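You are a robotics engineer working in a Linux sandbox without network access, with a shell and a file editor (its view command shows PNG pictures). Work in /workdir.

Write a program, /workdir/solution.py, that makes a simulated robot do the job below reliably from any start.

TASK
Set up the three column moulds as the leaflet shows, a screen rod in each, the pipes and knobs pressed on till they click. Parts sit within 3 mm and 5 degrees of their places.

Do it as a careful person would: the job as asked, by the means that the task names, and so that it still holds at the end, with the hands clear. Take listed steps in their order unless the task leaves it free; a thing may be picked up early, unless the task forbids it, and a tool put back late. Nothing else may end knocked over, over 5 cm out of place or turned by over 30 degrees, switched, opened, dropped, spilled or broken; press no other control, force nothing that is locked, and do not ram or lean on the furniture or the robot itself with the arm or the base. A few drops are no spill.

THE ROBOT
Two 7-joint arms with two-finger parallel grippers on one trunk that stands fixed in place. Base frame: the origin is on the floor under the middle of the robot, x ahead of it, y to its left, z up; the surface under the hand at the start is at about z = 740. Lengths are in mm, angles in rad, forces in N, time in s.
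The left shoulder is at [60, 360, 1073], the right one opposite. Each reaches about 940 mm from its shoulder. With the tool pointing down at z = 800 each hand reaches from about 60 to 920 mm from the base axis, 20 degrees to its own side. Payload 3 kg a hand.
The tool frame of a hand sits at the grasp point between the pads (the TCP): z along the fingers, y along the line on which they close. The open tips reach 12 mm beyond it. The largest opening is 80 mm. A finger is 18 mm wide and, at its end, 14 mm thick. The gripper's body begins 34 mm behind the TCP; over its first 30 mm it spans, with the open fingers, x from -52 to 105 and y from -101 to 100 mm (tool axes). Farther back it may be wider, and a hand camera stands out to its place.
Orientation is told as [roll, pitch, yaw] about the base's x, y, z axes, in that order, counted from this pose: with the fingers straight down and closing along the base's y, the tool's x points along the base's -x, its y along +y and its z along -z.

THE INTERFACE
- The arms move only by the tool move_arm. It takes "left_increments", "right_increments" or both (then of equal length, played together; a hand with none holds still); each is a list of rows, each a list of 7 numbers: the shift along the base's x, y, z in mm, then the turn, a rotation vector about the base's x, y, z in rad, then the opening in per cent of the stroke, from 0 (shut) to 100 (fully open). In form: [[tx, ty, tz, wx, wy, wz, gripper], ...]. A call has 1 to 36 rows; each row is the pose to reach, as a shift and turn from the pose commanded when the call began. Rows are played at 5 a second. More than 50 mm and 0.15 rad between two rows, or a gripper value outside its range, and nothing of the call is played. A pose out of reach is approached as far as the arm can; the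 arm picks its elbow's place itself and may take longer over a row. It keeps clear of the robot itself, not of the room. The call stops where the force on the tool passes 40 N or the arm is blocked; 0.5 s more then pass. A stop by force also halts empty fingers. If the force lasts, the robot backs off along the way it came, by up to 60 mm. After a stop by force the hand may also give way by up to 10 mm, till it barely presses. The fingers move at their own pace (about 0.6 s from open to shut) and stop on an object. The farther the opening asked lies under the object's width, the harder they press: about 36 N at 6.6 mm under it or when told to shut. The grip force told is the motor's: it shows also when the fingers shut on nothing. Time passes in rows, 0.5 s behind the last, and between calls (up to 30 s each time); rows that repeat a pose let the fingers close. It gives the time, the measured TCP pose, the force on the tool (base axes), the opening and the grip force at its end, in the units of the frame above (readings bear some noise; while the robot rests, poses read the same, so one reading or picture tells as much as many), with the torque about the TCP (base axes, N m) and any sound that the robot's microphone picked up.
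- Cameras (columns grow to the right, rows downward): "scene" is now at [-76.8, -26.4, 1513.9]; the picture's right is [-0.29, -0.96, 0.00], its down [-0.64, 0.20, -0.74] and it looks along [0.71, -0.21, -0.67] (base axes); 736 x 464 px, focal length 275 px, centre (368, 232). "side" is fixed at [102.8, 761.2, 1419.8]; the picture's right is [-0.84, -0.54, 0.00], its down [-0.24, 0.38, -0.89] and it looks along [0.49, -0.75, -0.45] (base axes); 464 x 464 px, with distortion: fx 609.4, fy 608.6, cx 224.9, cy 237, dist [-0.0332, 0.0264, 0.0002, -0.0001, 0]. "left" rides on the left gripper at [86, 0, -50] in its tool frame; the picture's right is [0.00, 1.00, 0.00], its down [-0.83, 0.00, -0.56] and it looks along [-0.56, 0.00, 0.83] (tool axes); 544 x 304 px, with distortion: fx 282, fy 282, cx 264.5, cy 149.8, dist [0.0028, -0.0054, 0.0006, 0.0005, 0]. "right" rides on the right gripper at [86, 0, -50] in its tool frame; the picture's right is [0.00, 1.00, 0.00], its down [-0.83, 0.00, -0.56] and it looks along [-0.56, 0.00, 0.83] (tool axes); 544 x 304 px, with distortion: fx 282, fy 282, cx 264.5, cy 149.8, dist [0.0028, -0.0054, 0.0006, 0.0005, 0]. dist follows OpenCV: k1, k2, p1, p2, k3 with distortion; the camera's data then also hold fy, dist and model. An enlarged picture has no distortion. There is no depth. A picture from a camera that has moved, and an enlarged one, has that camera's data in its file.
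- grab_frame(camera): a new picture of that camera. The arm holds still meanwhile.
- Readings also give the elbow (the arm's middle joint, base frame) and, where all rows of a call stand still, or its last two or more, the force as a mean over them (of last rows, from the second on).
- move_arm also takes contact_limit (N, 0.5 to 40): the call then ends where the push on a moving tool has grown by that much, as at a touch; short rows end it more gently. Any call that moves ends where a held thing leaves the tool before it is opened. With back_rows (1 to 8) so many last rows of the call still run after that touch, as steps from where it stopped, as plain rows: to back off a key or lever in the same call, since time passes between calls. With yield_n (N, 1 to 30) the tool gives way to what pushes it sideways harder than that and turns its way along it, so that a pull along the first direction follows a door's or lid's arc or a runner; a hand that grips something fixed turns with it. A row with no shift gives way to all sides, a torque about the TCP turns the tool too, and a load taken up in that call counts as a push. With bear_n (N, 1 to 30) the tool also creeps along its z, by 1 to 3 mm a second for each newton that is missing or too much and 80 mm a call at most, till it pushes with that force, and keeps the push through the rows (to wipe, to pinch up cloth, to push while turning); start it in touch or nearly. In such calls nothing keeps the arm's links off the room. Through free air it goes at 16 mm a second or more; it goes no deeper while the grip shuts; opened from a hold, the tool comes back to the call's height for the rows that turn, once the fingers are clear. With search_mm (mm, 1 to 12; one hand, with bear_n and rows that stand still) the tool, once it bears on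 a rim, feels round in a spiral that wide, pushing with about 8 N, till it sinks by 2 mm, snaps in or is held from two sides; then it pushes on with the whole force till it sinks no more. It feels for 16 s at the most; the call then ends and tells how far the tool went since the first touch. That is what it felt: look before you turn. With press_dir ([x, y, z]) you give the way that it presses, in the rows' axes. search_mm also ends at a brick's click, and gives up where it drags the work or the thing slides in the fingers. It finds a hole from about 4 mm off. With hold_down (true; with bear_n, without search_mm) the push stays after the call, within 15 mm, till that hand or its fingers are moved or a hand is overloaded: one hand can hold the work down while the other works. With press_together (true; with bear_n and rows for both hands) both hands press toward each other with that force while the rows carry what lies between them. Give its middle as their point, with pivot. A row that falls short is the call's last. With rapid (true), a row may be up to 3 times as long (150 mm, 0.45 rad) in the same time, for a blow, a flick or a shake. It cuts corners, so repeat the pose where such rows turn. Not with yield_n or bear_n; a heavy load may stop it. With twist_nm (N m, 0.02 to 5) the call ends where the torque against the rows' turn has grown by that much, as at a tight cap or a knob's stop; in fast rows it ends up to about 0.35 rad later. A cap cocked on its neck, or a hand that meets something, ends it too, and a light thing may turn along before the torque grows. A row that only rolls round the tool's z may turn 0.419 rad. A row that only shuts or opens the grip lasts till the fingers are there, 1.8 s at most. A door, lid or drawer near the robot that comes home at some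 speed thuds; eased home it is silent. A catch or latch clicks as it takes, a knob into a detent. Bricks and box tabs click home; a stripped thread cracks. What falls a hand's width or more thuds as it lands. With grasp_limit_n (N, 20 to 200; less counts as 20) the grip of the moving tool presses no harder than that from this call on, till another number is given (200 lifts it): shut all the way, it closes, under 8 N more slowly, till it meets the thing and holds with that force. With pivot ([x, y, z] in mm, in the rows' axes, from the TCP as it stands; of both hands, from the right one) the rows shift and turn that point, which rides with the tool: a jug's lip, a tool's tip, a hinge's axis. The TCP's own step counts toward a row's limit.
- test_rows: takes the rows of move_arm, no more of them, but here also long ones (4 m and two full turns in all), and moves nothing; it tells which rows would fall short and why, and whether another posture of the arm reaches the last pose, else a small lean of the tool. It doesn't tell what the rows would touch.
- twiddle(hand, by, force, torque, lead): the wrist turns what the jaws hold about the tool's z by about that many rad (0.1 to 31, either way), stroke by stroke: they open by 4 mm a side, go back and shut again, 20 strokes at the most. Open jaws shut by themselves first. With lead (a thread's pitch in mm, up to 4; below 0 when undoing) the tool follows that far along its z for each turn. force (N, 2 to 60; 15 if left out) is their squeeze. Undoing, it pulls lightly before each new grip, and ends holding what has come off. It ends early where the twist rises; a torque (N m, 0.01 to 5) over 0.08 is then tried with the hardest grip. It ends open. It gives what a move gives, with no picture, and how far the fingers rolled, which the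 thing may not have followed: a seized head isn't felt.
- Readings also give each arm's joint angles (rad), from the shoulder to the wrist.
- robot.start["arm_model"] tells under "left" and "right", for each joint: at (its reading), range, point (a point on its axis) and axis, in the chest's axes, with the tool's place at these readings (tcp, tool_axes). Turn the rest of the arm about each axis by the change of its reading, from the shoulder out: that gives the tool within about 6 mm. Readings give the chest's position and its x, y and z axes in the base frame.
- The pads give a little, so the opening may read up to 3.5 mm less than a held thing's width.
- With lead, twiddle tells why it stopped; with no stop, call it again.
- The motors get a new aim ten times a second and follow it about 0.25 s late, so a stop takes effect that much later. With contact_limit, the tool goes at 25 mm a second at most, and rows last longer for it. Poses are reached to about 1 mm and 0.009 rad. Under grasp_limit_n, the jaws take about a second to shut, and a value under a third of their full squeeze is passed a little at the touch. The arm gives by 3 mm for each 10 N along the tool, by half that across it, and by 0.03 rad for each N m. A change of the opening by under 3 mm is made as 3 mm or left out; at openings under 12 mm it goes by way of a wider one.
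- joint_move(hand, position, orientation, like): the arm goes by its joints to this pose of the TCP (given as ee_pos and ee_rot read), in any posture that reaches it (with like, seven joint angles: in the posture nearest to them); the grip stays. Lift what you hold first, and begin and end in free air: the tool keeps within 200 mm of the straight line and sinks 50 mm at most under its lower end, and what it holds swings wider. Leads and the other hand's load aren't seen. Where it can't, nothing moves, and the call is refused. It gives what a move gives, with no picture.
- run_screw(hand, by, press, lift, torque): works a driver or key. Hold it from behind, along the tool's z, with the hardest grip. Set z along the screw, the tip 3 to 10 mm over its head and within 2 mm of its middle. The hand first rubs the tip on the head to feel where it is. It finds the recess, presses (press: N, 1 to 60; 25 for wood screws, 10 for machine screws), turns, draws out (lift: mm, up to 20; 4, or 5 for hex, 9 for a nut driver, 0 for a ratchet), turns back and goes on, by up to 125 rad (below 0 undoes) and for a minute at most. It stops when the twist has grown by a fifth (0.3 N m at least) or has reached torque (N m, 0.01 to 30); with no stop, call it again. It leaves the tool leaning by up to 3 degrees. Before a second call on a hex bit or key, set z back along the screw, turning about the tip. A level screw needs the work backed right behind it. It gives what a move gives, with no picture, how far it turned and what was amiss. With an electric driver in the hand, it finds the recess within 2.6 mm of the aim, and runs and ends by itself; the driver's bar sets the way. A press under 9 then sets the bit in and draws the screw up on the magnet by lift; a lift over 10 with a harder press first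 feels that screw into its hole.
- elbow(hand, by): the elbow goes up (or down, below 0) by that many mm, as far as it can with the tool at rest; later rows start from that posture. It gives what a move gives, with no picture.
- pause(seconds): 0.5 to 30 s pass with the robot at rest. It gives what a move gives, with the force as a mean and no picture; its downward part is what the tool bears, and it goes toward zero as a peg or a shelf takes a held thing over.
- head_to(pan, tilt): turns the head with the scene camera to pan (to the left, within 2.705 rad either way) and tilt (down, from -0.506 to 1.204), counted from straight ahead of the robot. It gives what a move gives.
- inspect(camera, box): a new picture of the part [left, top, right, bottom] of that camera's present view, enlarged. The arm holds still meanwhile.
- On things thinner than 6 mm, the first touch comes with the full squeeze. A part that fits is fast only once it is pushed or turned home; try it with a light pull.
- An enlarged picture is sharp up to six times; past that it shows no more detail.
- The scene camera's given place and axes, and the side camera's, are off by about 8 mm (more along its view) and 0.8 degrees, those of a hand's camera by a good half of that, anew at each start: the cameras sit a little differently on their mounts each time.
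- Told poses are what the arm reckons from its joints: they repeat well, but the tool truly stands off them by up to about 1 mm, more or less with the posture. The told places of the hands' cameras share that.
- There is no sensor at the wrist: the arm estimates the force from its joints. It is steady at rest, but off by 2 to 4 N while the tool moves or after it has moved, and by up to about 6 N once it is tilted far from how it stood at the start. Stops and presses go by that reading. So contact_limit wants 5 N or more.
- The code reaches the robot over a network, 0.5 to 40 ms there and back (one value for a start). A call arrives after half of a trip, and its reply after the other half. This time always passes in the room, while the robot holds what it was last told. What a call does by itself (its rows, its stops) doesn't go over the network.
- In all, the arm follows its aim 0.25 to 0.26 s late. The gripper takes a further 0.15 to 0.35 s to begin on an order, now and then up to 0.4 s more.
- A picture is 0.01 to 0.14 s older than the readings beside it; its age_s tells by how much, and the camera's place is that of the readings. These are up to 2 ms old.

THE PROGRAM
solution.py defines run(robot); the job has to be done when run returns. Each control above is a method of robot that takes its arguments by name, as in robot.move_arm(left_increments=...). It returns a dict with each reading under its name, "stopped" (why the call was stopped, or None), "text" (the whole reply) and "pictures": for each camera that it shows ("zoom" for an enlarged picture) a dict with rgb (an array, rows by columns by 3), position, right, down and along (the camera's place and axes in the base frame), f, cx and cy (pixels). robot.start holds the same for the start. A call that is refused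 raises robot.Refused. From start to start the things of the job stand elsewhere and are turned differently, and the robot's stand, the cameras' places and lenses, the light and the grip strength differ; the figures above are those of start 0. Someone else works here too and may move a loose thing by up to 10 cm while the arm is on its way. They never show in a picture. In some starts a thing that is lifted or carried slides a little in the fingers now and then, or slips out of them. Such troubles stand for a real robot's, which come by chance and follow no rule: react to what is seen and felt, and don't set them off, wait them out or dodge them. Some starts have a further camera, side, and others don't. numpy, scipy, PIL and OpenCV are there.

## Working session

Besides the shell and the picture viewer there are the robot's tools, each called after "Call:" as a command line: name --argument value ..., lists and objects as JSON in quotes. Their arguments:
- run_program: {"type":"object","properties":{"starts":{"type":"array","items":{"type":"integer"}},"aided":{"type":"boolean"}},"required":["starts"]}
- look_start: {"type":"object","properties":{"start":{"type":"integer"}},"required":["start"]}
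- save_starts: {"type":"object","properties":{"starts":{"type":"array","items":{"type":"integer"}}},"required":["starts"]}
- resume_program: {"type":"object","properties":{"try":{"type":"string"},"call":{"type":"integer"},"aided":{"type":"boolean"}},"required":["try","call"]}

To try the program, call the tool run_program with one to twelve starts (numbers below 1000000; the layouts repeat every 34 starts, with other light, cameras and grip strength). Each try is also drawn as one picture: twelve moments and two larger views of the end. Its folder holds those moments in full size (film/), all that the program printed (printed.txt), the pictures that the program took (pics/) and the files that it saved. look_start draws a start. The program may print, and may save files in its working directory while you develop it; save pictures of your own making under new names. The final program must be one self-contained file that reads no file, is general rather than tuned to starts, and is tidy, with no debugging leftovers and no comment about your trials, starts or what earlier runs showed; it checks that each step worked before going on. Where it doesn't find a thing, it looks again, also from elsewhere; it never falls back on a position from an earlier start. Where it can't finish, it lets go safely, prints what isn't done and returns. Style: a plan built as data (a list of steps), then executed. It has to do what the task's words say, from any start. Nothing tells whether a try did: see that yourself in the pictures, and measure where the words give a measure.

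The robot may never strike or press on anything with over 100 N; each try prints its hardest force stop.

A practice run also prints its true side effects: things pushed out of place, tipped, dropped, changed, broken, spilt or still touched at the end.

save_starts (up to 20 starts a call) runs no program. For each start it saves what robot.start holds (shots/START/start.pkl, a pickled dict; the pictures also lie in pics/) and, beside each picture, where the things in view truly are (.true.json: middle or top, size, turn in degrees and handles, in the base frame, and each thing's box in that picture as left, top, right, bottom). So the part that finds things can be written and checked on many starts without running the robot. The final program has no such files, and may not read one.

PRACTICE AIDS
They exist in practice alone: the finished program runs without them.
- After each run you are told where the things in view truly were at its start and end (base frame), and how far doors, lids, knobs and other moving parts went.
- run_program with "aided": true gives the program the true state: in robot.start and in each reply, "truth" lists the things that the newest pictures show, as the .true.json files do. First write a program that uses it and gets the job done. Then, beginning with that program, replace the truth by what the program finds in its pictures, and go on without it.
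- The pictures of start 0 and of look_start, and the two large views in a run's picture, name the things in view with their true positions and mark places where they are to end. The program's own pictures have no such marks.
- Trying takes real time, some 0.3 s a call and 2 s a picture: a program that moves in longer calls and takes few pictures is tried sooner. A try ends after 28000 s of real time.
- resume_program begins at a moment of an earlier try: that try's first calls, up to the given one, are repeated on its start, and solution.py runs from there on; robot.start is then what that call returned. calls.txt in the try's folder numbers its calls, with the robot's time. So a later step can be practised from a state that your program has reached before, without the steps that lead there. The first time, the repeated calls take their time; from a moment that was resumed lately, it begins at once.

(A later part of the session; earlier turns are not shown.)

```bash
cd /workdir; cat src/e_plan.py
```

```text
# ---------------------------------------------------------------- choosing grasps

# One carry: the part, taken at `source` by an arm whose tool has the pose `grip` in the part's
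# frame, and brought to `goal`, which is either its place or a free spot on the bench.
Leg = namedtuple("Leg", "cost arm thing hold grip source goal final")
LEANS = (0.0, 0.17, -0.17, 0.32, -0.32, 0.47, -0.47, 0.6, -0.6)
STEEP_LEANS = (0.67, 0.74, 0.82)
ROLLS = (0.0, 0.2, -0.2, 0.35, -0.35, 0.5, -0.5)
LEAN_COST, CARRY_COST, LEAST_GAP, STEEPEST = 40.0, 45.0, 2.5, 1.3


def grip_of(hold, lean):
    """The tool's pose in a standing part's frame."""
    tips = 12 * np.cos(lean) + 9 * abs(np.sin(lean))
    middle = shift(0, hold.y, hold.low + tips) @ spin(z=hold.yaw)
    return middle @ tool_pose(np.sign(lean) * hold.short, 0, 0, lean=lean)


def fallen_grips(part):
    """Yields the ways to take a fallen part so that leaning the hand turns it toward upright."""
    shape, poses = part.shape, [part.pose]
    if shape is PIPE:
        poses.append(part.pose @ shift(z=shape.height) @ spin(y=np.pi))
    upside_down = tilt_of(part.pose) > 3.0
    for pose, hold, roll in product(poses, shape.waists, ROUND[::4] if upside_down else ROLLS):
        heading, tilt = np.arctan2(pose[1, 2], pose[0, 2]), tilt_of(pose)
        pose = shift(*place_of(pose)) @ spin(z=heading) @ spin(y=tilt) @ spin(z=roll)
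        up = pose[2, :3] * (1, 0, 1)
        for lean, yaw in product(np.radians(range(-56, 57, 7)), (0, np.pi)):
            grip = shift(z=hold.low + 12) @ spin(y=-tilt) @ tool_pose(0, 0, 0, yaw, lean)
            lift = lift_off_bench(pose @ grip, opening_of(hold))
            grip = shift(*lift * up / (up @ up)) @ grip
            if (lift < (14 if upside_down else 8.5)
                    and box_gap(apply(inv(grip), shape.cloud), BODY) > 3):
                cost = LEAN_COST * tilt_of(pose @ grip @ DOWN) + 1.5 * lift
                yield cost + 15 * shape.waists.index(hold), pose, grip, hold


def opening_of(hold):
    return min(hold.width + 2 * hold.gap, WIDEST)


def cheapest(legs):
    return min(filter(None, legs), key=lambda leg: leg.cost, default=None)


class Planner:
    """Finds the next carry that brings a part to its place, or nearer to it."""

    def __init__(self, bench, arms):
        self.bench, self.arms = bench, arms

    def stance(self, arm, turns, pose, hold, grip, cloud, other_end=None):
        """The cost of the best way to hold a part at a pose, and the pose turned to suit it."""
        if norm(place_of(pose) - arm.shoulder) > STRETCH + FLANGE + 100:
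            return None
        options = []
        for turn in turns:
            turned = pose @ spin(z=turn)
            tool = turned @ grip
            slack, (yaw, off) = arm.slack(tool), arm.yaw(tool)
            outward = yaw - np.arctan2(*(tool[:3, 3] - arm.shoulder)[1::-1])
            swing = 0.0 if other_end is None else yaw - arm.yaw(other_end @ grip)[0]
            if slack > 1.5 and off < YAW_PLAY:
                options.append((0.4 * max(25 - slack, 0) + 2 * abs(outward) + swing ** 2, turned))
        best, near = None, cloud[norm(cloud[:, :2] - pose[:2, 3], axis=1) < 400]
        for cost, turned in sorted(options, key=lambda option: option[0]):
            if best and cost > best[0]:
                break
            gap = arm.clearance(turned @ grip, opening_of(hold), near)
            cost += 0.04 * (FAR - gap) ** 2 + 4 * max(8 - gap, 0)
            if gap > LEAST_GAP and (best is None or cost < best[0]):
                best = cost, turned
        return best

    def puts(self, shape, seat):
        """The ways to hold a part in its place, the best first."""
        cloud, legs = self.bench.cloud(), []
        holds = [hold for hold in shape.holds if hold.final]
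        for lean, arm, hold in product(LEANS, self.arms, holds):
            grip = grip_of(hold, lean)
            put = self.stance(arm, shape.turns, seat, hold, grip, cloud)
            if put:
                cost = put[0] + LEAN_COST * abs(lean) + 3 * holds.index(hold)
                legs.append(Leg(cost, arm, None, hold, grip, None, put[1], True))
        return sorted(legs, key=lambda leg: leg.cost)

    def direct(self, thing, pose, puts):
        """The best carry from a pose on the bench straight to the part's place."""
        cloud, best = self.bench.cloud([thing]), None
        for put in puts:
            if best and put.cost > best.cost:
                break
            take = self.stance(put.arm, thing.shape.turns, pose, put.hold, put.grip, cloud,
                               put.goal)
            if take:
                leg = put._replace(cost=put.cost + take[0], thing=thing, source=take[1])
                best = cheapest([best, leg])
        return best

    def takes(self, thing, without=()):
        """The ways to pick a part up at all, the best first."""
        shape, cloud, legs = thing.shape, self.bench.cloud((thing, *without)), []
        if thing.fallen():
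            turns, ways = [0.0], fallen_grips(thing)
        else:
            turns = shape.turns
            ways = [(LEAN_COST * abs(lean) + hold.short, thing.pose, grip_of(hold, lean), hold)
                    for lean, hold in product(LEANS + STEEP_LEANS, shape.holds)]
        for (cost, pose, grip, hold), arm in product(ways, self.arms):
            cost += 10 * self.arms.index(arm)
            if legs and not thing.fallen() and cost > cheapest(legs).cost + 15:
                continue
            take = self.stance(arm, turns, pose, hold, grip, cloud)
            if take:
                legs.append(Leg(cost + take[0], arm, thing, hold, grip, take[1], None, False))
        return sorted(legs, key=lambda leg: leg.cost)

    def spots(self, thing, tilt, cloud):
        """Free poses on the bench for a part at a tilt, the near and roomy ones first."""
        bench, shape, found = self.bench, thing.shape, []
        foot = apply(shape.lie(tilt), shape.cloud[::max(1, len(shape.cloud) // 80)]) * (1, 1, 0)
        if shape.round:
            foot = np.vstack([foot, circle(norm(foot, axis=1).max(), 0)])
        others, clutter = cKDTree(cloud[:, :2]), cKDTree(bench.clutter[:, :2])
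        yaws = [0.0] if shape.round else np.radians([0, 30, -30, 60, -60, 90])
        for x, y, yaw in product(XS[::12], YS[::12], yaws):
            pose = shift(x, y, BENCH) @ spin(z=yaw)
            points = apply(pose, foot)
            if bench.holds(points, 20).all():
                room = min(tree.query(points[:, :2], distance_upper_bound=110)[0].min() - margin
                           for tree, margin in ((others, 0), (clutter, 25)))
                if room > 20:
                    way = 0.1 * distance(pose, thing.pose) + 10 * abs(yaw)
                    found.append((way - min(room, 70), pose))
        return [pose for _, pose in sorted(found, key=lambda pair: pair[0])]

    def landings(self, take, tilt, spots, cloud):
        """Yields carries that leave a part at one of some spots, as low as the hand allows."""
        lie = take.thing.shape.lie(tilt)
        lie = shift(z=lift_off_bench(shift(z=BENCH) @ lie @ take.grip, opening_of(take.hold))) @ lie
        for k, spot in enumerate(spots):
            turns = take.thing.shape.turns
            if take.thing.fallen() and tilt == tilt_of(take.thing.pose):
                # A lying part is raised most easily when its top points to the shoulder.
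                inward = np.arctan2(*(take.arm.shoulder - place_of(spot))[1::-1])
                turns = inward + np.linspace(-0.6, 0.6, 7)
            put = self.stance(take.arm, turns, spot, take.hold, lie @ take.grip, cloud,
                              take.source @ inv(lie))
            if put:
                cost = take.cost + put[0] + 0.03 * distance(spot, take.source)
                yield k, take._replace(cost=CARRY_COST + cost, goal=put[1] @ lie)

    def relay(self, thing, worth):
        """The best carry to a free spot, given what it costs to go on from each spot."""
        cloud, legs, onward = self.bench.cloud([thing]), [], {}
        tilt = tilt_of(thing.pose) * thing.fallen()
        spots = self.spots(thing, tilt, cloud)
        for take in self.takes(thing)[:6]:
            for k, leg in self.landings(take, tilt, spots, cloud):
                if k not in onward:
                    onward[k] = worth(leg.goal)
                if onward[k] is not None:
                    legs.append(leg._replace(cost=leg.cost + onward[k]))
                if len(legs) >= 10:
                    break
            if legs:
                break
        return cheapest(legs)

    def tipping(self, part, takes, tilts):
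        """The best carry that leaves a fallen part at one of some tilts."""
        cloud, options = self.bench.cloud([part]), []
        spots = {tilt: self.spots(part, tilt, cloud)[:60] for tilt in tilts}
        for take, tilt in product(takes, tilts):
            tool = shift(z=BENCH) @ part.shape.lie(tilt) @ take.grip
            lift, lean = lift_off_bench(tool, opening_of(take.hold)), tilt_of(tool @ DOWN)
            if lift < 9 and lean < STEEPEST:
                options.append((take.cost + 100 * tilt + 2 * lift + LEAN_COST * lean ** 2,
                                take, tilt))
        for _, take, tilt in sorted(options, key=lambda option: option[0])[:40]:
            legs = [leg for _, leg in islice(self.landings(take, tilt, spots[tilt], cloud), 6)]
            for leg in sorted(legs, key=lambda leg: leg.cost)[:2]:
                if leg.arm.reaches([leg.source @ leg.grip, leg.goal @ leg.grip]):
                    return leg
        return None

    def righting(self, part):
        """The best carry that turns a fallen part upright, or else as near to that as can be."""
        shape, now, takes = part.shape, tilt_of(part.pose), self.takes(part)
        lower = [lie + over for lie in shape.lies for over in (0, 0.1, 0.2)
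                 if shape.sway < lie < now - 0.3]
        for tilts in (np.linspace(0, shape.sway, 4), lower, [now]):
            leg = self.tipping(part, takes, tilts)
            if leg:
                return leg
        return self.clear_way(part)

    def refuge(self, arm):
        """A free spot for the part that an arm holds."""
        part, cloud = Thing(arm.load.shape, arm.pose() @ arm.held), self.bench.cloud()
        take = Leg(0.0, arm, part, arm.hold, inv(arm.held), part.pose, None, False)
        tilt = tilt_of(part.pose) * part.fallen()
        legs = self.landings(take, tilt, self.spots(part, tilt, cloud), cloud)
        best = cheapest(leg for _, leg in islice(legs, 10))
        if best is None:
            raise Stuck(f"there is no room to set the {part.shape.name} down")
        return best.goal

    def clear_way(self, part):
        """The best carry that takes another loose part out of the way of this one."""
        others = [other for other in self.bench.loose() if other is not part]

        def gap(take, other, pose):
            return take.arm.clearance(take.source @ take.grip, opening_of(take.hold),
                                      apply(pose, other.shape.cloud))

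        def blockers(take):
            return [other for other in others if gap(take, other, other.pose) <= LEAST_GAP]

        takes = sorted(self.takes(part, others),
                       key=lambda take: take.cost + CARRY_COST * len(blockers(take)))
        for take in takes[:4]:
            rest = take.cost + CARRY_COST * len(blockers(take))
            best = cheapest(self.relay(other, lambda spot: rest if gap(take, other, spot) > FAR - 1
                                       else None) for other in blockers(take))
            if best:
                return best
        return None

    def placing(self, parts, puts):
        """The best carry that takes one of some standing parts to its place, or nearer to it."""
        best = cheapest(self.direct(part, part.pose, puts) for part in parts)
        if best and best.cost < puts[0].cost + CARRY_COST:
            return best
        for part in parts:
            def onward(spot):
                leg = self.direct(part, spot, puts)
                return leg and leg.cost

            best = cheapest([best, self.relay(part, onward)])
        return best or cheapest(self.clear_way(part) for part in parts)

    def next_leg(self, shape, seat):
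        puts, footprint = self.puts(shape, seat), cKDTree(apply(seat, shape.cloud)[:, :2])

        def gap(part):
            return footprint.query(part.cloud()[:, :2])[0].min()

        nearest, parts = min(self.bench.loose(), key=gap, default=None), self.bench.loose(shape)
        if nearest and (not puts or gap(nearest) < 3):
            return self.relay(nearest, lambda spot: 0 if distance(spot, seat) > 150 else None)
        leg = self.placing([part for part in parts if not part.fallen()], puts)
        for part in filter(Thing.fallen, parts):
            leg = leg or self.righting(part)
        return leg
```

```bash
cd /workdir; cat src/f_job.py
```

```text
# ---------------------------------------------------------------- the job

# A step sets one part at `y` along the base, with its foot `seat` above the base's foot. The part
# slides in over the last `entry` mm, round or into its `guide`; it is let go `drop` above its
# seat, after being pressed on if it `snaps`.
Step = namedtuple("Step", "shape y seat entry guide drop snaps")
PLAN = ([Step(BUNG, y, 8, 10, BASE, 0, False) for y in SOCKETS]
        + [Step(PIPE, y, 30, 12, BUNG, 0, True) for y in SOCKETS]
        + [Step(YOKE, 0, 90, 50, PIPE, 5, False)]
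        + [Step(ROD, y, 42, 98, PIPE, 0, False) for y in SOCKETS]
        + [Step(LID, y, 132, 52, PIPE, 0, False) for y in SOCKETS]
        + [Step(KNOB, y, 172, 12, LID, 0, True) for y in SOCKETS])

# Tool poses as x, y, z, yaw and lean: in the robot's frame to park and to find the base, and from
# the base's foot to calibrate a camera and to look over the bench.
PARKING = {"right": (500, -480, 1080), "left": (450, 430, 1100)}
LOOKOUTS = [(590, y, 1060) for y in (-320, -60, -580, 120)]
CLOSE_UPS = [(-25, -10, 220), (-35, -35, 230, 1.3), (-105, -10, 190, 0, -0.35),
             (-35, 15, 230, -1.3)]
SURVEY = [(-65, -250, 300), (-235, -270, 320), (-235, -10, 320), (-235, 250, 320),
          (-185, 430, 310), (-95, 220, 310)]
SECOND_SURVEY = [(-40, 290, 290, 0.5), (-130, 100, 270, 0.8), (-130, 0, 270, -0.8),
                 (-60, -330, 290, -0.5), (-330, -330, 300), (-330, -50, 300), (-330, 250, 300)]
INSPECTION = (-75, 0, 200)
LEFT_SURVEY = [(-225, 370, 310, -0.6), (-145, 350, 260, -1.2)]
IN_HAND = (1.2, 0.3, 3, 0.01, 0.06, 0.04)
# Where a part is aimed, along the hand's x and y, after each time that it would not go in.
RETRIES = ((0, 0), (1.2, 0), (-1.2, 0), (0, 0), (0, 1.2), (0, -1.2))
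# The yoke's way over the pipes' rims: toward the robot, along the base, height and tilt.
THREADING = ((6, 0, 7, 0.2), (6, 0, 1.5, 0.2), (-3.5, 0, 1.5, 0.2), (-3.5, 2, 1.5, 0.2),
             (-3.5, -2, 1.5, 0.2), (-3.5, 0, 1.5, 0.2), (-3, 0, -5, 0), (0, 0, -8, 0))
LINED_UP, ATTEMPTS = 3, 14


class Job:
    def __init__(self, robot):
        self.right, self.left = self.arms = Arm(robot, "right"), Arm(robot, "left")
        self.bench = self.origin = self.focus = None
        self.placed, self.misses = {}, Counter()

    # -- getting to know the bench

    def park(self, arm):
        goal = tool_pose(*PARKING[arm.side])
        if not np.allclose(arm.aim, goal, atol=5):
            arm.travel(goal, self.bench)

    def look_from(self, arm, origin, station, points=None):
        goal = arm.within_reach(origin @ tool_pose(*station), 5)
        for _ in range(4 if self.bench else 0):
            if not arm.passes(goal, WIDEST, self.bench.cloud()):
                goal = arm.within_reach(shift(z=25) @ goal, 5)
        arm.travel(goal, self.bench, WIDEST)
        return arm.look(points)

    def find_base(self):
        for lookout in LOOKOUTS:
            self.right.travel(tool_pose(*lookout), None, WIDEST)
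            view = self.right.look()
            for pose in candidates(view, BASE, [], most=3):
                trial = Thing(BASE, pose)
                fit([view], [trial], [], (10, 10, 8, 0, 0, 0.05), (12, 8, 5, 3, 2, 1.5))
                if view.match(trial, []).merit > 0.3:
                    return Thing(BASE, pose)
        raise Stuck("the base plate was not found")

    def survey(self):
        """Finds the base, calibrates the right camera on it, and finds all else on the bench."""
        self.park(self.left)
        base = self.find_base()
        self.origin = self.focus = shift(*place_of(base.pose))
        close = [self.look_from(self.right, self.origin, station, base.cloud())
                 for station in CLOSE_UPS]
        views = [self.look_from(self.right, self.origin, station) for station in SURVEY]
        fit(close, [base], [], (10, 10, 0, 0, 0, 0.05), (12, 10, 8, 6, 4),
            camera_spread=(8, 8, 8, 0, 0, 0))
        fit(close + views, [base], [], (3, 3, 0, 0, 0, 0.02), (4, 3, 2, 1, 0.7, 0.5, 0.5),
            camera_spread=(4, 4, 4, 0.01, 0.01, 0.01))
        self.bench = Bench(base)
        self.bench.search(views, least=0.7)
        self.bench.find_edges(views)
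        self.bench.search(views)
        views += self.find_missing()
        self.bench.map_clutter(views)

    def examine(self, suspect):
        """Looks closely and from three sides at what may be a part, to tell how it lies."""
        arm, middle, views = self.right, suspect.middle(), []
        outward = np.arctan2(*(middle - arm.shoulder)[1::-1])
        round_it = np.vstack([suspect.cloud()[::9] + step for step in cuboid(*[(-22, 22)] * 3)])
        self.park(self.left)
        for turn in (-0.8, 0, 0.8):
            with suppress(Trouble):
                origin = shift(*middle[:2], BENCH) @ spin(z=outward + turn)
                views.append(self.look_from(arm, origin, INSPECTION, round_it))
        if views:
            self.bench.identify(views, suspect)

    def find_missing(self):
        """Looks from one station after another till the place of every part is known."""
        bench, views = self.bench, []
        stations = sorted(SURVEY, key=lambda station: distance(
            self.origin @ shift(station[0] + 130, station[1]), self.focus)) + SECOND_SURVEY
        for station in stations:
            if not any(map(bench.missing, KIT)):
                break
            self.park(self.left)
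            try:
                view = self.look_from(self.right, self.origin, station)
            except Trouble:
                continue
            views.append(view)
            bench.confirm([view], bench.loose())
            for shape in filter(bench.missing, KIT):
                for suspect in bench.suspects(view, shape)[:3]:
                    if bench.missing(shape) and bench.has_room(suspect):
                        self.examine(suspect)
        return views

    def calibrate_left(self):
        """Makes the left camera agree with what the right one has found."""
        views = [self.look_from(self.left, self.origin, station) for station in LEFT_SURVEY]
        things = [Thing(thing.shape, thing.pose) for thing in self.bench.things
                  if thing.shape in (BASE, BUNG, PIPE)]
        fit(views, things, things, (0.7, 0.7, 0.3, 0, 0, 0.003), (12, 10, 7, 5, 3, 2, 1.5, 1),
            camera_spread=(4, 4, 4, 0.01, 0.01, 0.01))

    # -- taking and setting down

    def sight(self, leg, things):
        """Makes sure that a part is still there, and tells the tool's pose for taking it."""
        bench, view = self.bench, leg.arm.look()
        known = len(bench.things)
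        bench.confirm([view], things)
        match = view.match(leg.thing, bench.things)
        if leg.thing in bench.things and match.seen > 0.2 and match.share < 0.5:
            bench.things.remove(leg.thing)
        if len(bench.things) < known:
            raise Trouble("a part is not where it was")
        return leg.thing.pose @ leg.grip

    def fetch(self, leg):
        arm, part, bench = leg.arm, leg.thing, self.bench
        part.pose = self.focus = leg.source
        self.park(self.left if arm is self.right else self.right)
        if arm.camera.bench is None:
            self.calibrate_left()
        arm.travel(arm.cruising(leg.source @ leg.grip), bench, opening_of(leg.hold))
        grasp = self.sight(leg, bench.loose())
        if arm.clearance(grasp, arm.opening, bench.cloud([part])) < 1:
            raise Trouble(f"there is no room for the hand at the {part.shape.name}")
        above = part.cloud()[:, 2].max() + 14 - arm.lowest(grasp)
        if above + 20 < arm.aim[2, 3] - grasp[2, 3]:
            arm.go(shift(z=above + 10) @ grasp)
            grasp = self.sight(leg, [part])
        arm.nudge(shift(z=above) @ grasp)
        if not arm.lower(arm.pose()[2, 3] - grasp[2, 3]):
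            raise Trouble(f"the hand touched something on its way to the {part.shape.name}")
        if norm(place_of(arm.pose()) - place_of(grasp)) > 1.5:
            arm.nudge(grasp)
        arm.set_opening(0)
        bench.things.remove(part)
        if not arm.grips(leg.hold):
            arm.set_opening(opening_of(leg.hold))
            raise Trouble(f"the fingers missed the {part.shape.name}")
        held = inv(arm.pose()) @ grasp @ inv(leg.grip)
        held[1, 3] = inv(leg.grip)[1, 3]
        arm.load, arm.hold, arm.held = part, leg.hold, held

    def study_load(self, arm, view):
        """Measures how the part lies between the fingers, where it may have slid or swung."""
        shape, trials = arm.load.shape, []
        axes = shift(*place_of(view.tool)) @ spin(z=heading_of(view.tool))
        slides = np.arange(0, arm.leeway(), 6)
        for guesses in ([(0, 0)], product(slides, [0]), product(slides, (-0.3, -0.15, 0.15, 0.3))):
            for slide, swing in guesses:
                part = Thing(shape, axes @ spin(y=swing) @ shift(z=-slide) @ inv(axes)
                             @ view.tool @ arm.held)
                fit([view], [part], [], IN_HAND, (4, 3, 2.5, 1.5, 0.8, 0.5, 0.4), frame=axes)
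                match = view.match(part, [])
                trials.append((match.share - 0.008 * slide - 0.3 * abs(swing), match, part))
            _, match, part = max(trials, key=lambda trial: trial[0])
            if match.share > 0.8 or match.seen < 0.2:
                break
        if match.share < 0.5 and match.seen >= 0.2:
            raise Trouble(f"the {shape.name} does not show between the fingers")
        arm.held = inv(view.tool) @ part.pose
        return part

    def let_go(self, arm, pose):
        part = arm.load
        arm.set_opening(opening_of(arm.hold))
        part.pose, arm.load = pose, None
        self.bench.things.append(part)
        clear = part.cloud()[:, 2].max() + 20 - arm.lowest(arm.aim)
        arm.go(arm.cruising(shift(z=clear) @ arm.aim))

    def set_down(self, arm, spot, doubtful=False):
        """Leaves a part on the bench; if there is doubt about how it then lies, it is examined."""
        part, hover = arm.load, shift(z=25 + min(arm.leeway(), 36)) @ spot @ inv(arm.held)
        arm.travel(arm.within_reach(hover), self.bench)
        with suppress(Trouble):
            self.study_load(arm, arm.look(apply(arm.pose() @ arm.held, part.shape.cloud)))
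        arm.nudge(shift(z=12) @ spot @ inv(arm.held))
        arm.lower(14)
        if (arm.pose() @ arm.held)[2, 3] > spot[2, 3] + 6:
            raise Trouble(f"the {part.shape.name} touched something above the bench")
        self.let_go(arm, spot)
        if doubtful:
            self.focus = spot
            self.bench.things.remove(part)
            self.examine(part)

    # -- putting in place

    def guides(self, step):
        if step.guide is BASE:
            return [self.bench.base]
        return [thing for other, thing in self.placed.items() if other.shape is step.guide
                and (step.shape is YOKE or other.y == step.y)]

    def check_grip(self, arm, step, seat):
        """Makes sure that the part, as it now lies between the fingers, can still be put in."""
        tool = shift(z=step.drop) @ seat @ inv(arm.held)
        slid = place_of(inv(arm.held))[2] - place_of(grip_of(arm.hold, tilt_of(tool @ DOWN)))[2]
        if (tilt_of(arm.pose() @ arm.held) > 0.12 or step.snaps and slid > 6 or arm.slack(tool) < 0
                or arm.clearance(tool, opening_of(arm.hold), self.bench.cloud()) < 0.5):
            raise Trouble(f"the {step.shape.name} has shifted in the fingers")

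    def take_aim(self, arm, step, seat):
        """Looks at the part and its guides together, and tells where its seat truly is."""
        guides = [Thing(guide.shape, guide.pose) for guide in self.guides(step)]
        foot = step.shape.cloud[step.shape.cloud[:, 2] < 35]
        view = arm.look(np.vstack([apply(arm.pose() @ arm.held, foot),
                                   apply(shift(z=step.entry) @ seat, foot[foot[:, 2] < 5]),
                                   apply(seat @ shift(z=step.entry * (step.guide is PIPE)),
                                         circle(32, 0))]))
        part = self.study_load(arm, view)
        self.check_grip(arm, step, seat)
        others = [thing for thing in self.bench.things if thing not in self.guides(step)]
        fit([view], guides, [part, *guides, *others], (1.5, 1.5, 0.4, 0, 0, 0.002),
            (3, 2, 1.2, 0.7, 0.5, 0.4))
        moves = [apply(new.pose @ inv(old.pose), place_of(seat)) - place_of(seat)
                 for new, old in zip(guides, self.guides(step))
                 if view.match(new, [part, *guides, *others]).share > 0.5]
        return shift(*np.mean(moves or [np.zeros(3)], axis=0)) @ seat

    def line_up(self, arm, mouth):
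        """Brings the part down to just above its mouth, taking out what the readings show amiss."""
        arm.nudge(shift(z=16) @ mouth @ inv(arm.held))
        for height in (10, 6, LINED_UP):
            arm.move(*place_of(mouth) + (0, 0, height) - place_of(arm.pose() @ arm.held))

    def thread(self, arm, mouth):
        """Dips the yoke's near side past the pipes' rims and draws the pipes into its rings."""
        near = np.sign((arm.shoulder - place_of(mouth)) @ mouth[:3, 0])
        tool = shift(z=-LINED_UP) @ inv(mouth) @ arm.aim
        marks = [arm.aim] + [mouth @ shift(near * x, y, z) @ spin(y=near * tilt) @ tool
                             for x, y, z, tilt in THREADING]
        arm.play([pose for start, end in zip(marks, marks[1:])
                  for pose in arm.sweep(start, end, pace=2.5)[1:] + [end]], contact_limit=14)
        arm.check_load()
        return (arm.pose() @ arm.held)[2, 3] < mouth[2, 3] + THREADING[-1][2] + 1.8

    def enter(self, arm, step, goal):
        """Lowers the part from its mouth to its seat; tells whether it went in."""
        def height():
            return (arm.pose() @ arm.held)[2, 3] - goal[2, 3]

        if step.shape is not YOKE or self.thread(arm, shift(z=step.entry) @ goal):
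            arm.lower(height() - (step.drop or -1.5))
            if height() < step.drop + (5 if step.snaps else 2.5):
                return True
        arm.move(z=step.entry + 22 - height())
        return False

    def install(self, arm, step, seat):
        name = step.shape.name
        hover = step.entry + max(26, arm.leeway() + 10)
        arm.travel(arm.within_reach(shift(z=hover) @ seat @ inv(arm.held)), self.bench)
        self.focus, arm.snapped = seat, False
        for _ in range(4):
            goal = self.take_aim(arm, step, seat)
            aside = arm.aim[:3, :2] @ RETRIES[self.misses[step] % len(RETRIES)]
            self.line_up(arm, shift(*aside[:2], step.entry) @ goal)
            if self.enter(arm, step, goal):
                break
            self.misses[step] += 1
        else:
            raise Trouble(f"the {name} would not go in")
        if step.snaps:
            arm.press()
            if not arm.snapped:
                raise Trouble(f"the {name} did not click")
            arm.move(*(place_of(goal) - place_of(arm.pose() @ arm.held))[:2])
        part = arm.load
        self.let_go(arm, seat)
        self.check_seat(arm, part)
        part.seated, self.placed[step] = True, part

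    def check_seat(self, arm, part):
        """Looks whether a part sits in its place; if not, it counts as loose again."""
        view, trial = arm.look(part.cloud()), Thing(part.shape, part.pose)
        others = [thing for thing in self.bench.things if thing is not part]
        for spread, windows in (((1.5, 1.5, 1, 0.02, 0.02, 0.01), (3, 2, 1.2, 0.7, 0.5)),
                                ((3, 3, 8, 0.1, 0.1, 0.01), (9, 6, 4, 2.5, 1.5, 1, 0.7))):
            fit([view], [trial], others, spread, windows)
            match = view.match(trial, others, metal=bool(part.shape.metal))
            if match.seen < 0.1:
                return
            if match.share > 0.5:
                break
        else:
            self.bench.things.remove(part)
            raise Trouble(f"the {part.shape.name} does not show in its place")
        if norm(trial.middle() - part.middle()) > 3 or tilt_of(trial.pose) > np.radians(5):
            part.pose = trial.pose
            raise Trouble(f"the {part.shape.name} sits badly")

    # -- working through the plan

    def free_hands(self):
        for arm in self.arms:
            if arm.load:
                self.set_down(arm, Planner(self.bench, self.arms).refuge(arm), doubtful=True)

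    def advance(self, step):
        """Makes the one carry that brings a step nearest to being done."""
        self.free_hands()
        self.find_missing()
        seat = self.bench.base.pose @ shift(0, step.y, step.seat)
        leg = Planner(self.bench, self.arms).next_leg(step.shape, shift(z=step.drop) @ seat)
        if leg is None:
            raise Stuck(f"no {step.shape.name} was found within reach")
        self.fetch(leg)
        if leg.final:
            self.install(leg.arm, step, shift(z=-step.drop) @ leg.goal)
        else:
            self.set_down(leg.arm, leg.goal, doubtful=leg.thing.fallen())

    def perform(self, step):
        for _ in range(ATTEMPTS):
            try:
                self.advance(step)
            except Trouble as trouble:
                print(f"Trying again, as {trouble}.")
            if step in self.placed:
                return
        raise Stuck(f"the {step.shape.name} could not be put in its place")

    def withdraw(self):
        """Sets down what is still held and takes the hands away."""
        for arm in self.arms:
            with suppress(Trouble, Stuck):
                self.free_hands()
            with suppress(Trouble):
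                if arm.load:
                    arm.lower(arm.lowest(arm.pose()) - BENCH)
                    self.let_go(arm, arm.pose() @ arm.held)
            with suppress(Trouble):
                self.park(arm)


def run(robot):
    job = Job(robot)
    try:
        job.survey()
        for step in PLAN:
            job.perform(step)
    except (Trouble, Stuck) as reason:
        print(f"Giving up, as {reason}.")
    job.withdraw()
    for step in PLAN:
        if step not in job.placed:
            print(f"Not done: the {step.shape.name} at {step.y:+.0f} mm along the base.")
```

```bash
cd /workdir; ls runs | tail -30; ls runs/019_start12 | head -80; cat dev/wrap.py; cat dev/x_fall.py; cat build.py
```

```text
011_start0
011_start1
011_start4
011_start5
011_start6
011_start7
011_start8
011_start9
012_start1
012_start10
012_start11
012_start12
012_start13
012_start2
012_start3
012_start5
012_start6
012_start7
012_start8
012_start9
013_start0
014_start0
014_start13
015_start13
015_start3
016_start13
017_start13
018_start13
019_start12
019_start18
calls.txt
film
film.png
log.txt
pics
printed.txt
solution.py
state_0035.pkl
state_0077.pkl
state_0114.pkl
v0026_sight.jpg
v0037_susp.jpg
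v0043_ident.jpg
v0045_sight.jpg
v0052_aim.jpg
v0060_seat.jpg
v0067_sight.jpg
v0079_susp.jpg
v0084_ident.jpg
v0086_sight.jpg
v0099_sight.jpg
v0106_aim.jpg
v0114_seat.jpg
v0117_sight.jpg
v0136_ident.jpg
v0139_sight.jpg
v0158_ident.jpg
v0161_sight.jpg
v0179_ident.jpg
v0186_sight.jpg
v0204_ident.jpg
v0219_sight.jpg
v0238_ident.jpg
v0240_sight.jpg
v0242_sight.jpg


# ================================================================ development wrapper
import pickle, time, base64, zlib, traceback
np.set_printoptions(precision=2, suppress=True, linewidth=200)
SH = {s.name: s for s in [*KIT, BASE]}
class D: calls = 0; t = 0; truth = None; n = 0; job = None; seen = {}; shots = []
def log(*a):
    with open('log.txt', 'a') as h: print('%4d %5.0f' % (D.calls, D.t), *a, file=h)
_print = print
def print(*a, **k):
    if 'file' not in k: log('PRINT', *a)
    _print(*a, **k)
class Spy:
    def __init__(s, robot): s.r = robot; s.start = robot.start; s.Refused = robot.Refused
    def __getattr__(s, name):
        def call(**k):
            r = getattr(s.r, name)(**k); D.calls += 1; D.t = r.get('t', D.t)
            if r.get('truth'): D.truth = r['truth']
            x = [l for l in r['text'].split('\n') if l.startswith(('heard', 'stops'))]
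            x = [l for l in x if l.startswith('heard')]
            if (r.get('stopped') and 'by as much' not in r['stopped']) or x: log('      !', (r.get('stopped') or '')[:90], x)
            return r
        return call
def draw(v, things, others=None, window=0.6):
    im = np.uint8(v.rgb).copy(); k = 2
    im = cv2.resize(im, None, fx=k, fy=k, interpolation=cv2.INTER_CUBIC)
    for t in things:
        e, _ = v.edges(t, window, v.cover([o for o in (things if others is None else others) if o is not t]))
        if e is None: continue
        for u, w, g in zip(v.project(e.points), e.weights, e.gaps):
            cv2.circle(im, tuple(np.int32(((u + .5) * k - .5) * 16)), 12, (0, 255, 255) if w > .25 and abs(g) < window else (255, 0, 0), -1, cv2.LINE_AA, 4)
    return cv2.rotate(im, cv2.ROTATE_180)
def save(im, tag): cv2.imwrite('v%04d_%s.jpg' % (D.calls, tag), im[..., ::-1], [cv2.IMWRITE_JPEG_QUALITY, 85])
def tdiff(t):
    c = [x for x in D.truth or [] if x['name'].split()[-1] == t.shape.name]
    if not c: return ''
    mid = apply(t.pose, (0, 0, t.shape.height / 2)); x = min(c, key=lambda x: norm(mid - x['centre']))
    return 'true%s tilt %s d=%s' % (x['centre'], x.get('tilt'), mid - x['centre'])
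def patch(cls, name):
    def deco(f):
        old = getattr(cls, name)
        setattr(cls, name, lambda self, *a, **k: f(old, self, *a, **k))
    return deco
def six(p): return '%s %s' % (place_of(p), (turn_of(p) * 1000).round())
def foot(arm): return arm.pose() @ arm.held
class Pk(pickle.Pickler):
    def persistent_id(s, o):
        if isinstance(o, Shape): return o.name
        if isinstance(o, Spy): return 'robot'
        if o is _Job: return 'class _Job'
        if isinstance(o, type) and globals().get(o.__name__) is o and o.__module__ == _Job.__module__: return 'class ' + o.__name__
def dump(o, f):
    with open(f, 'wb') as h: Pk(h).dump(o)
@patch(Job, 'survey')
def _(old, s):
    t0 = time.process_time(); old(s); b = s.bench
    log('survey cpu %.0f' % (time.process_time() - t0), 'base', six(b.base.pose), 'cam', six(s.right.camera.error), 'missing', [k.name for k in KIT if b.missing(k)])
    log(' '.join('%s%s' % (t.shape.name[0], place_of(t.pose)[:2].round(1)) for t in b.loose()))
@patch(Job, 'calibrate_left')
def _(old, s): old(s); log('left cam', six(s.left.camera.error))
@patch(Job, 'perform')
def _(old, s, step):
    if step in s.placed: return
    keep = [(a.reply, a.wide) for a in s.arms]
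    for a in s.arms:
        a.reply = {k: v for k, v in a.reply.items() if k not in ('pictures', 'truth')}; a.wide = dict(a.wide, rgb=np.zeros(a.wide['rgb'].shape, np.uint8))
    dump(s, 'state_%04d.pkl' % D.calls)
    log('== STEP', PLAN.index(step), step.shape.name, step.y); old(s, step)
@patch(Job, 'fetch')
def _(old, s, leg):
    log('fetch', leg.arm.side, leg.thing.shape.name, place_of(leg.source)[:2], 'lean %.2f' % tilt_of(leg.grip @ DOWN), 'hold', leg.hold.width, leg.hold.short, 'final' if leg.final else place_of(leg.goal)[:2], 'cost %.0f' % leg.cost)
    old(s, leg); a = leg.arm
    log('   held', six(a.held @ leg.grip), 'w', a.reading('gripper_width'), 'grip', a.reading('gripper_force'))
@patch(Job, 'sight')
def _(old, s, leg, things):
    p = leg.thing.pose
    try: return old(s, leg, things)
    finally:
        m = D.view.match(leg.thing, s.bench.things)
        log('   sight', place_of(leg.thing.pose)[:2] - place_of(p)[:2], '%.2f %.2f' % m, tdiff(leg.thing))
        if m.share < .7 or len(things) > 1: save(draw(D.view, s.bench.things, window=1), 'sight')
@patch(Arm, 'look')
def _(old, s, points=None):
    D.view = v = old(s, points)
    if KEEP: dump((np.uint8(v.rgb), {k: x for k, x in v.__dict__.items() if k != 'rgb'}, D.job.bench and D.job.bench.things, s.load, s.held, D.truth), 'view_%04d.pkl' % D.calls)
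    return v
@patch(Job, 'study_load')
def _(old, s, arm, view):
    h = arm.held
    try: part = old(s, arm, view)
    except Trouble: save(draw(view, [Thing(arm.load.shape, view.tool @ h)]), 'lost'); raise
    a, b = view.tool @ h, part.pose
    log('   inhand', place_of(b) - place_of(a), (turn_of(b @ inv(a)) * 1000).round(), '%.2f %.2f' % view.match(part, []), tdiff(part))
    D.part = part; return part
@patch(Job, 'take_aim')
def _(old, s, arm, step, seat):
    g = old(s, arm, step, seat); d = shift(*place_of(g) - place_of(seat))
    G = [Thing(t.shape, d @ t.pose) for t in s.guides(step)]; O = [D.part, *G] + [t for t in s.bench.things if t not in s.guides(step)]
    log('   aim', place_of(d), ['%.2f %.2f' % D.view.match(t, O) for t in G]); D.goal = g
    save(draw(D.view, [D.part, *G], O), 'aim'); return g
def state(a):
    o = 'F %s' % a.reading('force')
    if a.load and getattr(D, 'goal', None) is not None and distance(foot(a), D.goal) < 20: o += ' foot %s tilt %.0f' % (place_of(foot(a)) - place_of(D.goal), 1000 * tilt_of(foot(a)))
    else: o += ' tcp %s' % place_of(a.pose())
    return o + ' w %.1f' % a.reading('gripper_width')
@patch(Job, 'thread')
def _(old, s, arm, *a):
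    t0, f0 = arm.reading('ft_torque'), arm.reading('force'); r = old(s, arm, *a)
    log('   thread', r, 'dT', arm.reading('ft_torque') - t0, 'dF', arm.reading('force') - f0, state(arm)); return r
@patch(Job, 'line_up')
def _(old, s, arm, *a): old(s, arm, *a); log('   lined', state(arm))
@patch(Arm, 'lower')
def _(old, s, *a, **k): r = old(s, *a, **k); log('   lower', r, state(s)); return r
@patch(Arm, 'play')
def _(old, s, poses, **k):
    r = old(s, poses, **k)
    if getattr(D, 'pressing', 0): D.fs.append(round(float(s.reading('force')[2])))
    return r
@patch(Arm, 'press')
def _(old, s, *a, **k):
    D.pressing, D.fs = 1, []; r = old(s, *a, **k); D.pressing = 0; log('   press', D.fs, s.snapped, state(s)); return r
@patch(Arm, 'grips')
def _(old, s, hold):
    r = old(s, hold)
    if not r: log('   NOGRIP', state(s))
    return r
_fit = fit
def fit(views, things, *a, **k):
    _fit(views, things, *a, **k); D.fitted = things[0]
@patch(Job, 'check_seat')
def _(old, s, arm, part):
    seat = part.pose; D.fitted = part
    try: old(s, arm, part)
    finally:
        t = D.fitted; O = [o for o in s.bench.things if o is not part]
        log('   seat', place_of(t.pose) - place_of(seat), (turn_of(t.pose @ inv(seat)) * 1000).round(), '%.2f %.2f' % D.view.match(t, O), tdiff(t))
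        save(draw(D.view, [t], O), 'seat')
@patch(Job, 'find_missing')
def _(old, s):
    m = [k.name for k in KIT if s.bench.missing(k)]
    if m: log('   missing', m)
    r = old(s)
    if m: log('   still missing', [k.name for k in KIT if s.bench.missing(k)], 'after', len(r), 'views')
    for x in D.truth or []:
        if m and x.get('tilt', 0) > 5: log('      tilted', x['name'], x['centre'], x['tilt'])
    return r
@patch(Bench, 'suspects')
def _(old, s, view, shape):
    t0 = time.process_time(); r = old(s, view, shape)
    log('   suspects', shape.name, ['%s %.0f (%.2f %.2f)' % (t.middle(), np.degrees(tilt_of(t.pose)), *view.match(t, s.things)) for t in r], 'cpu %.0f' % (time.process_time() - t0))
    save(draw(view, r + s.things, window=1.2), 'susp'); return r
@patch(Bench, 'identify')
def _(old, s, views, suspect):
    t0 = time.process_time(); n = len(s.things); old(s, views, suspect); ok = len(s.things) > n
    t = s.things[-1] if ok else suspect
    log('   identify', t.shape.name, ok, t.middle(), 'tilt %.0f head %.0f' % (np.degrees(tilt_of(t.pose)), np.degrees(np.arctan2(t.pose[1, 2], t.pose[0, 2]))), 'rate %.2f' % s.rate(views, t), len(views), tdiff(t), 'cpu %.0f' % (time.process_time() - t0))
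    save(np.hstack([draw(v, [t], s.things)[::2, ::2] for v in views]), 'ident')
@patch(Planner, 'righting')
def _(old, s, part):
    t0 = time.process_time(); leg = old(s, part)
    log('   righting', part.shape.name, '%.0f' % np.degrees(tilt_of(part.pose)), leg and ('%s to tilt %.0f lift %.1f lean %.0f > %.0f' % (leg.thing.shape.name, np.degrees(tilt_of(leg.goal)), apply(leg.goal, leg.thing.shape.corners)[:, 2].min() - BENCH, np.degrees(tilt_of(leg.source @ leg.grip @ DOWN)), np.degrees(tilt_of(leg.goal @ leg.grip @ DOWN)))), 'cpu %.0f' % (time.process_time() - t0))
    return leg
@patch(Job, 'let_go')
def _(old, s, arm, *a):
    part = arm.load; log('   let go', state(arm)); old(s, arm, *a)
_run, _Job = run, Job
def run(robot):
    spy = Spy(robot); global Job
    class Up(pickle.Unpickler):
        def persistent_load(s, n): return spy if n == 'robot' else globals()[n[6:]] if n.startswith('class ') else SH[n]
    if STATE:
        import io
        job = Up(io.BytesIO(zlib.decompress(base64.b64decode(STATE)))).load(); D.calls = CALL0
    else: job = _Job(spy)
    D.job = job; Job = lambda r: job
    if STATE: _Job.survey = lambda s: None
    if STEPS is not None:
        f = _Job.perform; _Job.perform = lambda s, st: f(s, st) if PLAN.index(st) < STEPS else None
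    t0 = time.time()
    try: _run(spy)
    except Exception: print(traceback.format_exc())
    print('END placed', len(job.placed), 'real %.0f s' % (time.time() - t0), 'cpu %.0f' % time.process_time())

def topple(job, shape, tilt, height, lean):
    bench = job.bench; P = Planner(bench, job.arms); arm = job.right; hold = shape.holds[0]
    best = None
    for lean in (lean, lean / 2, 0):
      grip = grip_of(hold, lean)
      for part in bench.loose(shape):
        if part.fallen(): continue
        cloud = bench.cloud([part]); take = P.stance(arm, shape.turns, part.pose, hold, grip, cloud)
        if take and (best is None or take[0] < best.cost): best = Leg(take[0], arm, part, hold, grip, take[1], None, False)
      if best: break
    else: log('no take'); return
    part = best.thing; cloud = bench.cloud([part]); tilt = min(np.radians(tilt), 1.35 + abs(lean))
    lie = shift(z=height) @ shape.lie(tilt)
    lie = shift(z=lift_off_bench(shift(z=BENCH) @ lie @ grip, 80)) @ lie
    for spot in P.spots(part, 1.5, cloud)[:60] + P.spots(part, 0, cloud):
        if spot[0, 3] < 650: continue
        put = P.stance(arm, shape.turns, spot, hold, lie @ grip, cloud)
        if put and arm.reaches([best.source @ grip, put[1] @ lie @ grip]): break
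    else: log('no spot'); return
    leg = best._replace(goal=put[1] @ lie); job.fetch(leg)
    arm.travel(leg.goal @ inv(arm.held), bench); job.let_go(arm, leg.goal); bench.things.remove(part); job.focus = leg.goal
    arm.robot.pause(seconds=3)
_perform = _Job.perform
def scenario(s, step):
    if not hasattr(D, 'scen'):
        D.scen = SCEN[int(min(t.pose[0, 3] for t in s.bench.loose(BUNG)) > KEY)]
    if PLAN.index(step) in D.scen and step not in s.placed and not (STATE and D.calls == CALL0):
        log('== TOPPLE', step.shape.name, D.scen[PLAN.index(step)])
        try: topple(s, step.shape, *D.scen[PLAN.index(step)])
        except Trouble as t: log('topple trouble', t)
    _perform(s, step)
_Job.perform = scenario
"""build.py final | dev [steps=N] [state=FILE] [verbose=1] [keep=1] [extra=FILE]"""
import sys,glob,base64,zlib,re
o=dict(a.split('=') for a in sys.argv[2:])
s=''.join(open(f).read().strip('\n')+'\n\n\n' for f in sorted(glob.glob('src/[a-y]_*.py'))).rstrip('\n')+'\n'
if sys.argv[1]=='dev':
    st=base64.b64encode(zlib.compress(open(o['state'],'rb').read())).decode() if 'state' in o else None
    c0=int(re.findall(r'state_(\d+)',o['state'])[0]) if st else 0
    s+='\nSTEPS=%s; VERBOSE=%s; KEEP=%s; CALL0=%d; STATE=%r\n'%(o.get('steps'),o.get('verbose',0),o.get('keep',0),c0,st)+open('dev/wrap.py').read()
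    if 'extra' in o: s+=open(o['extra']).read()
open('solution.py','w').write(s); compile(s,'solution.py','exec'); print(len(s.split('\n')),'lines')
```

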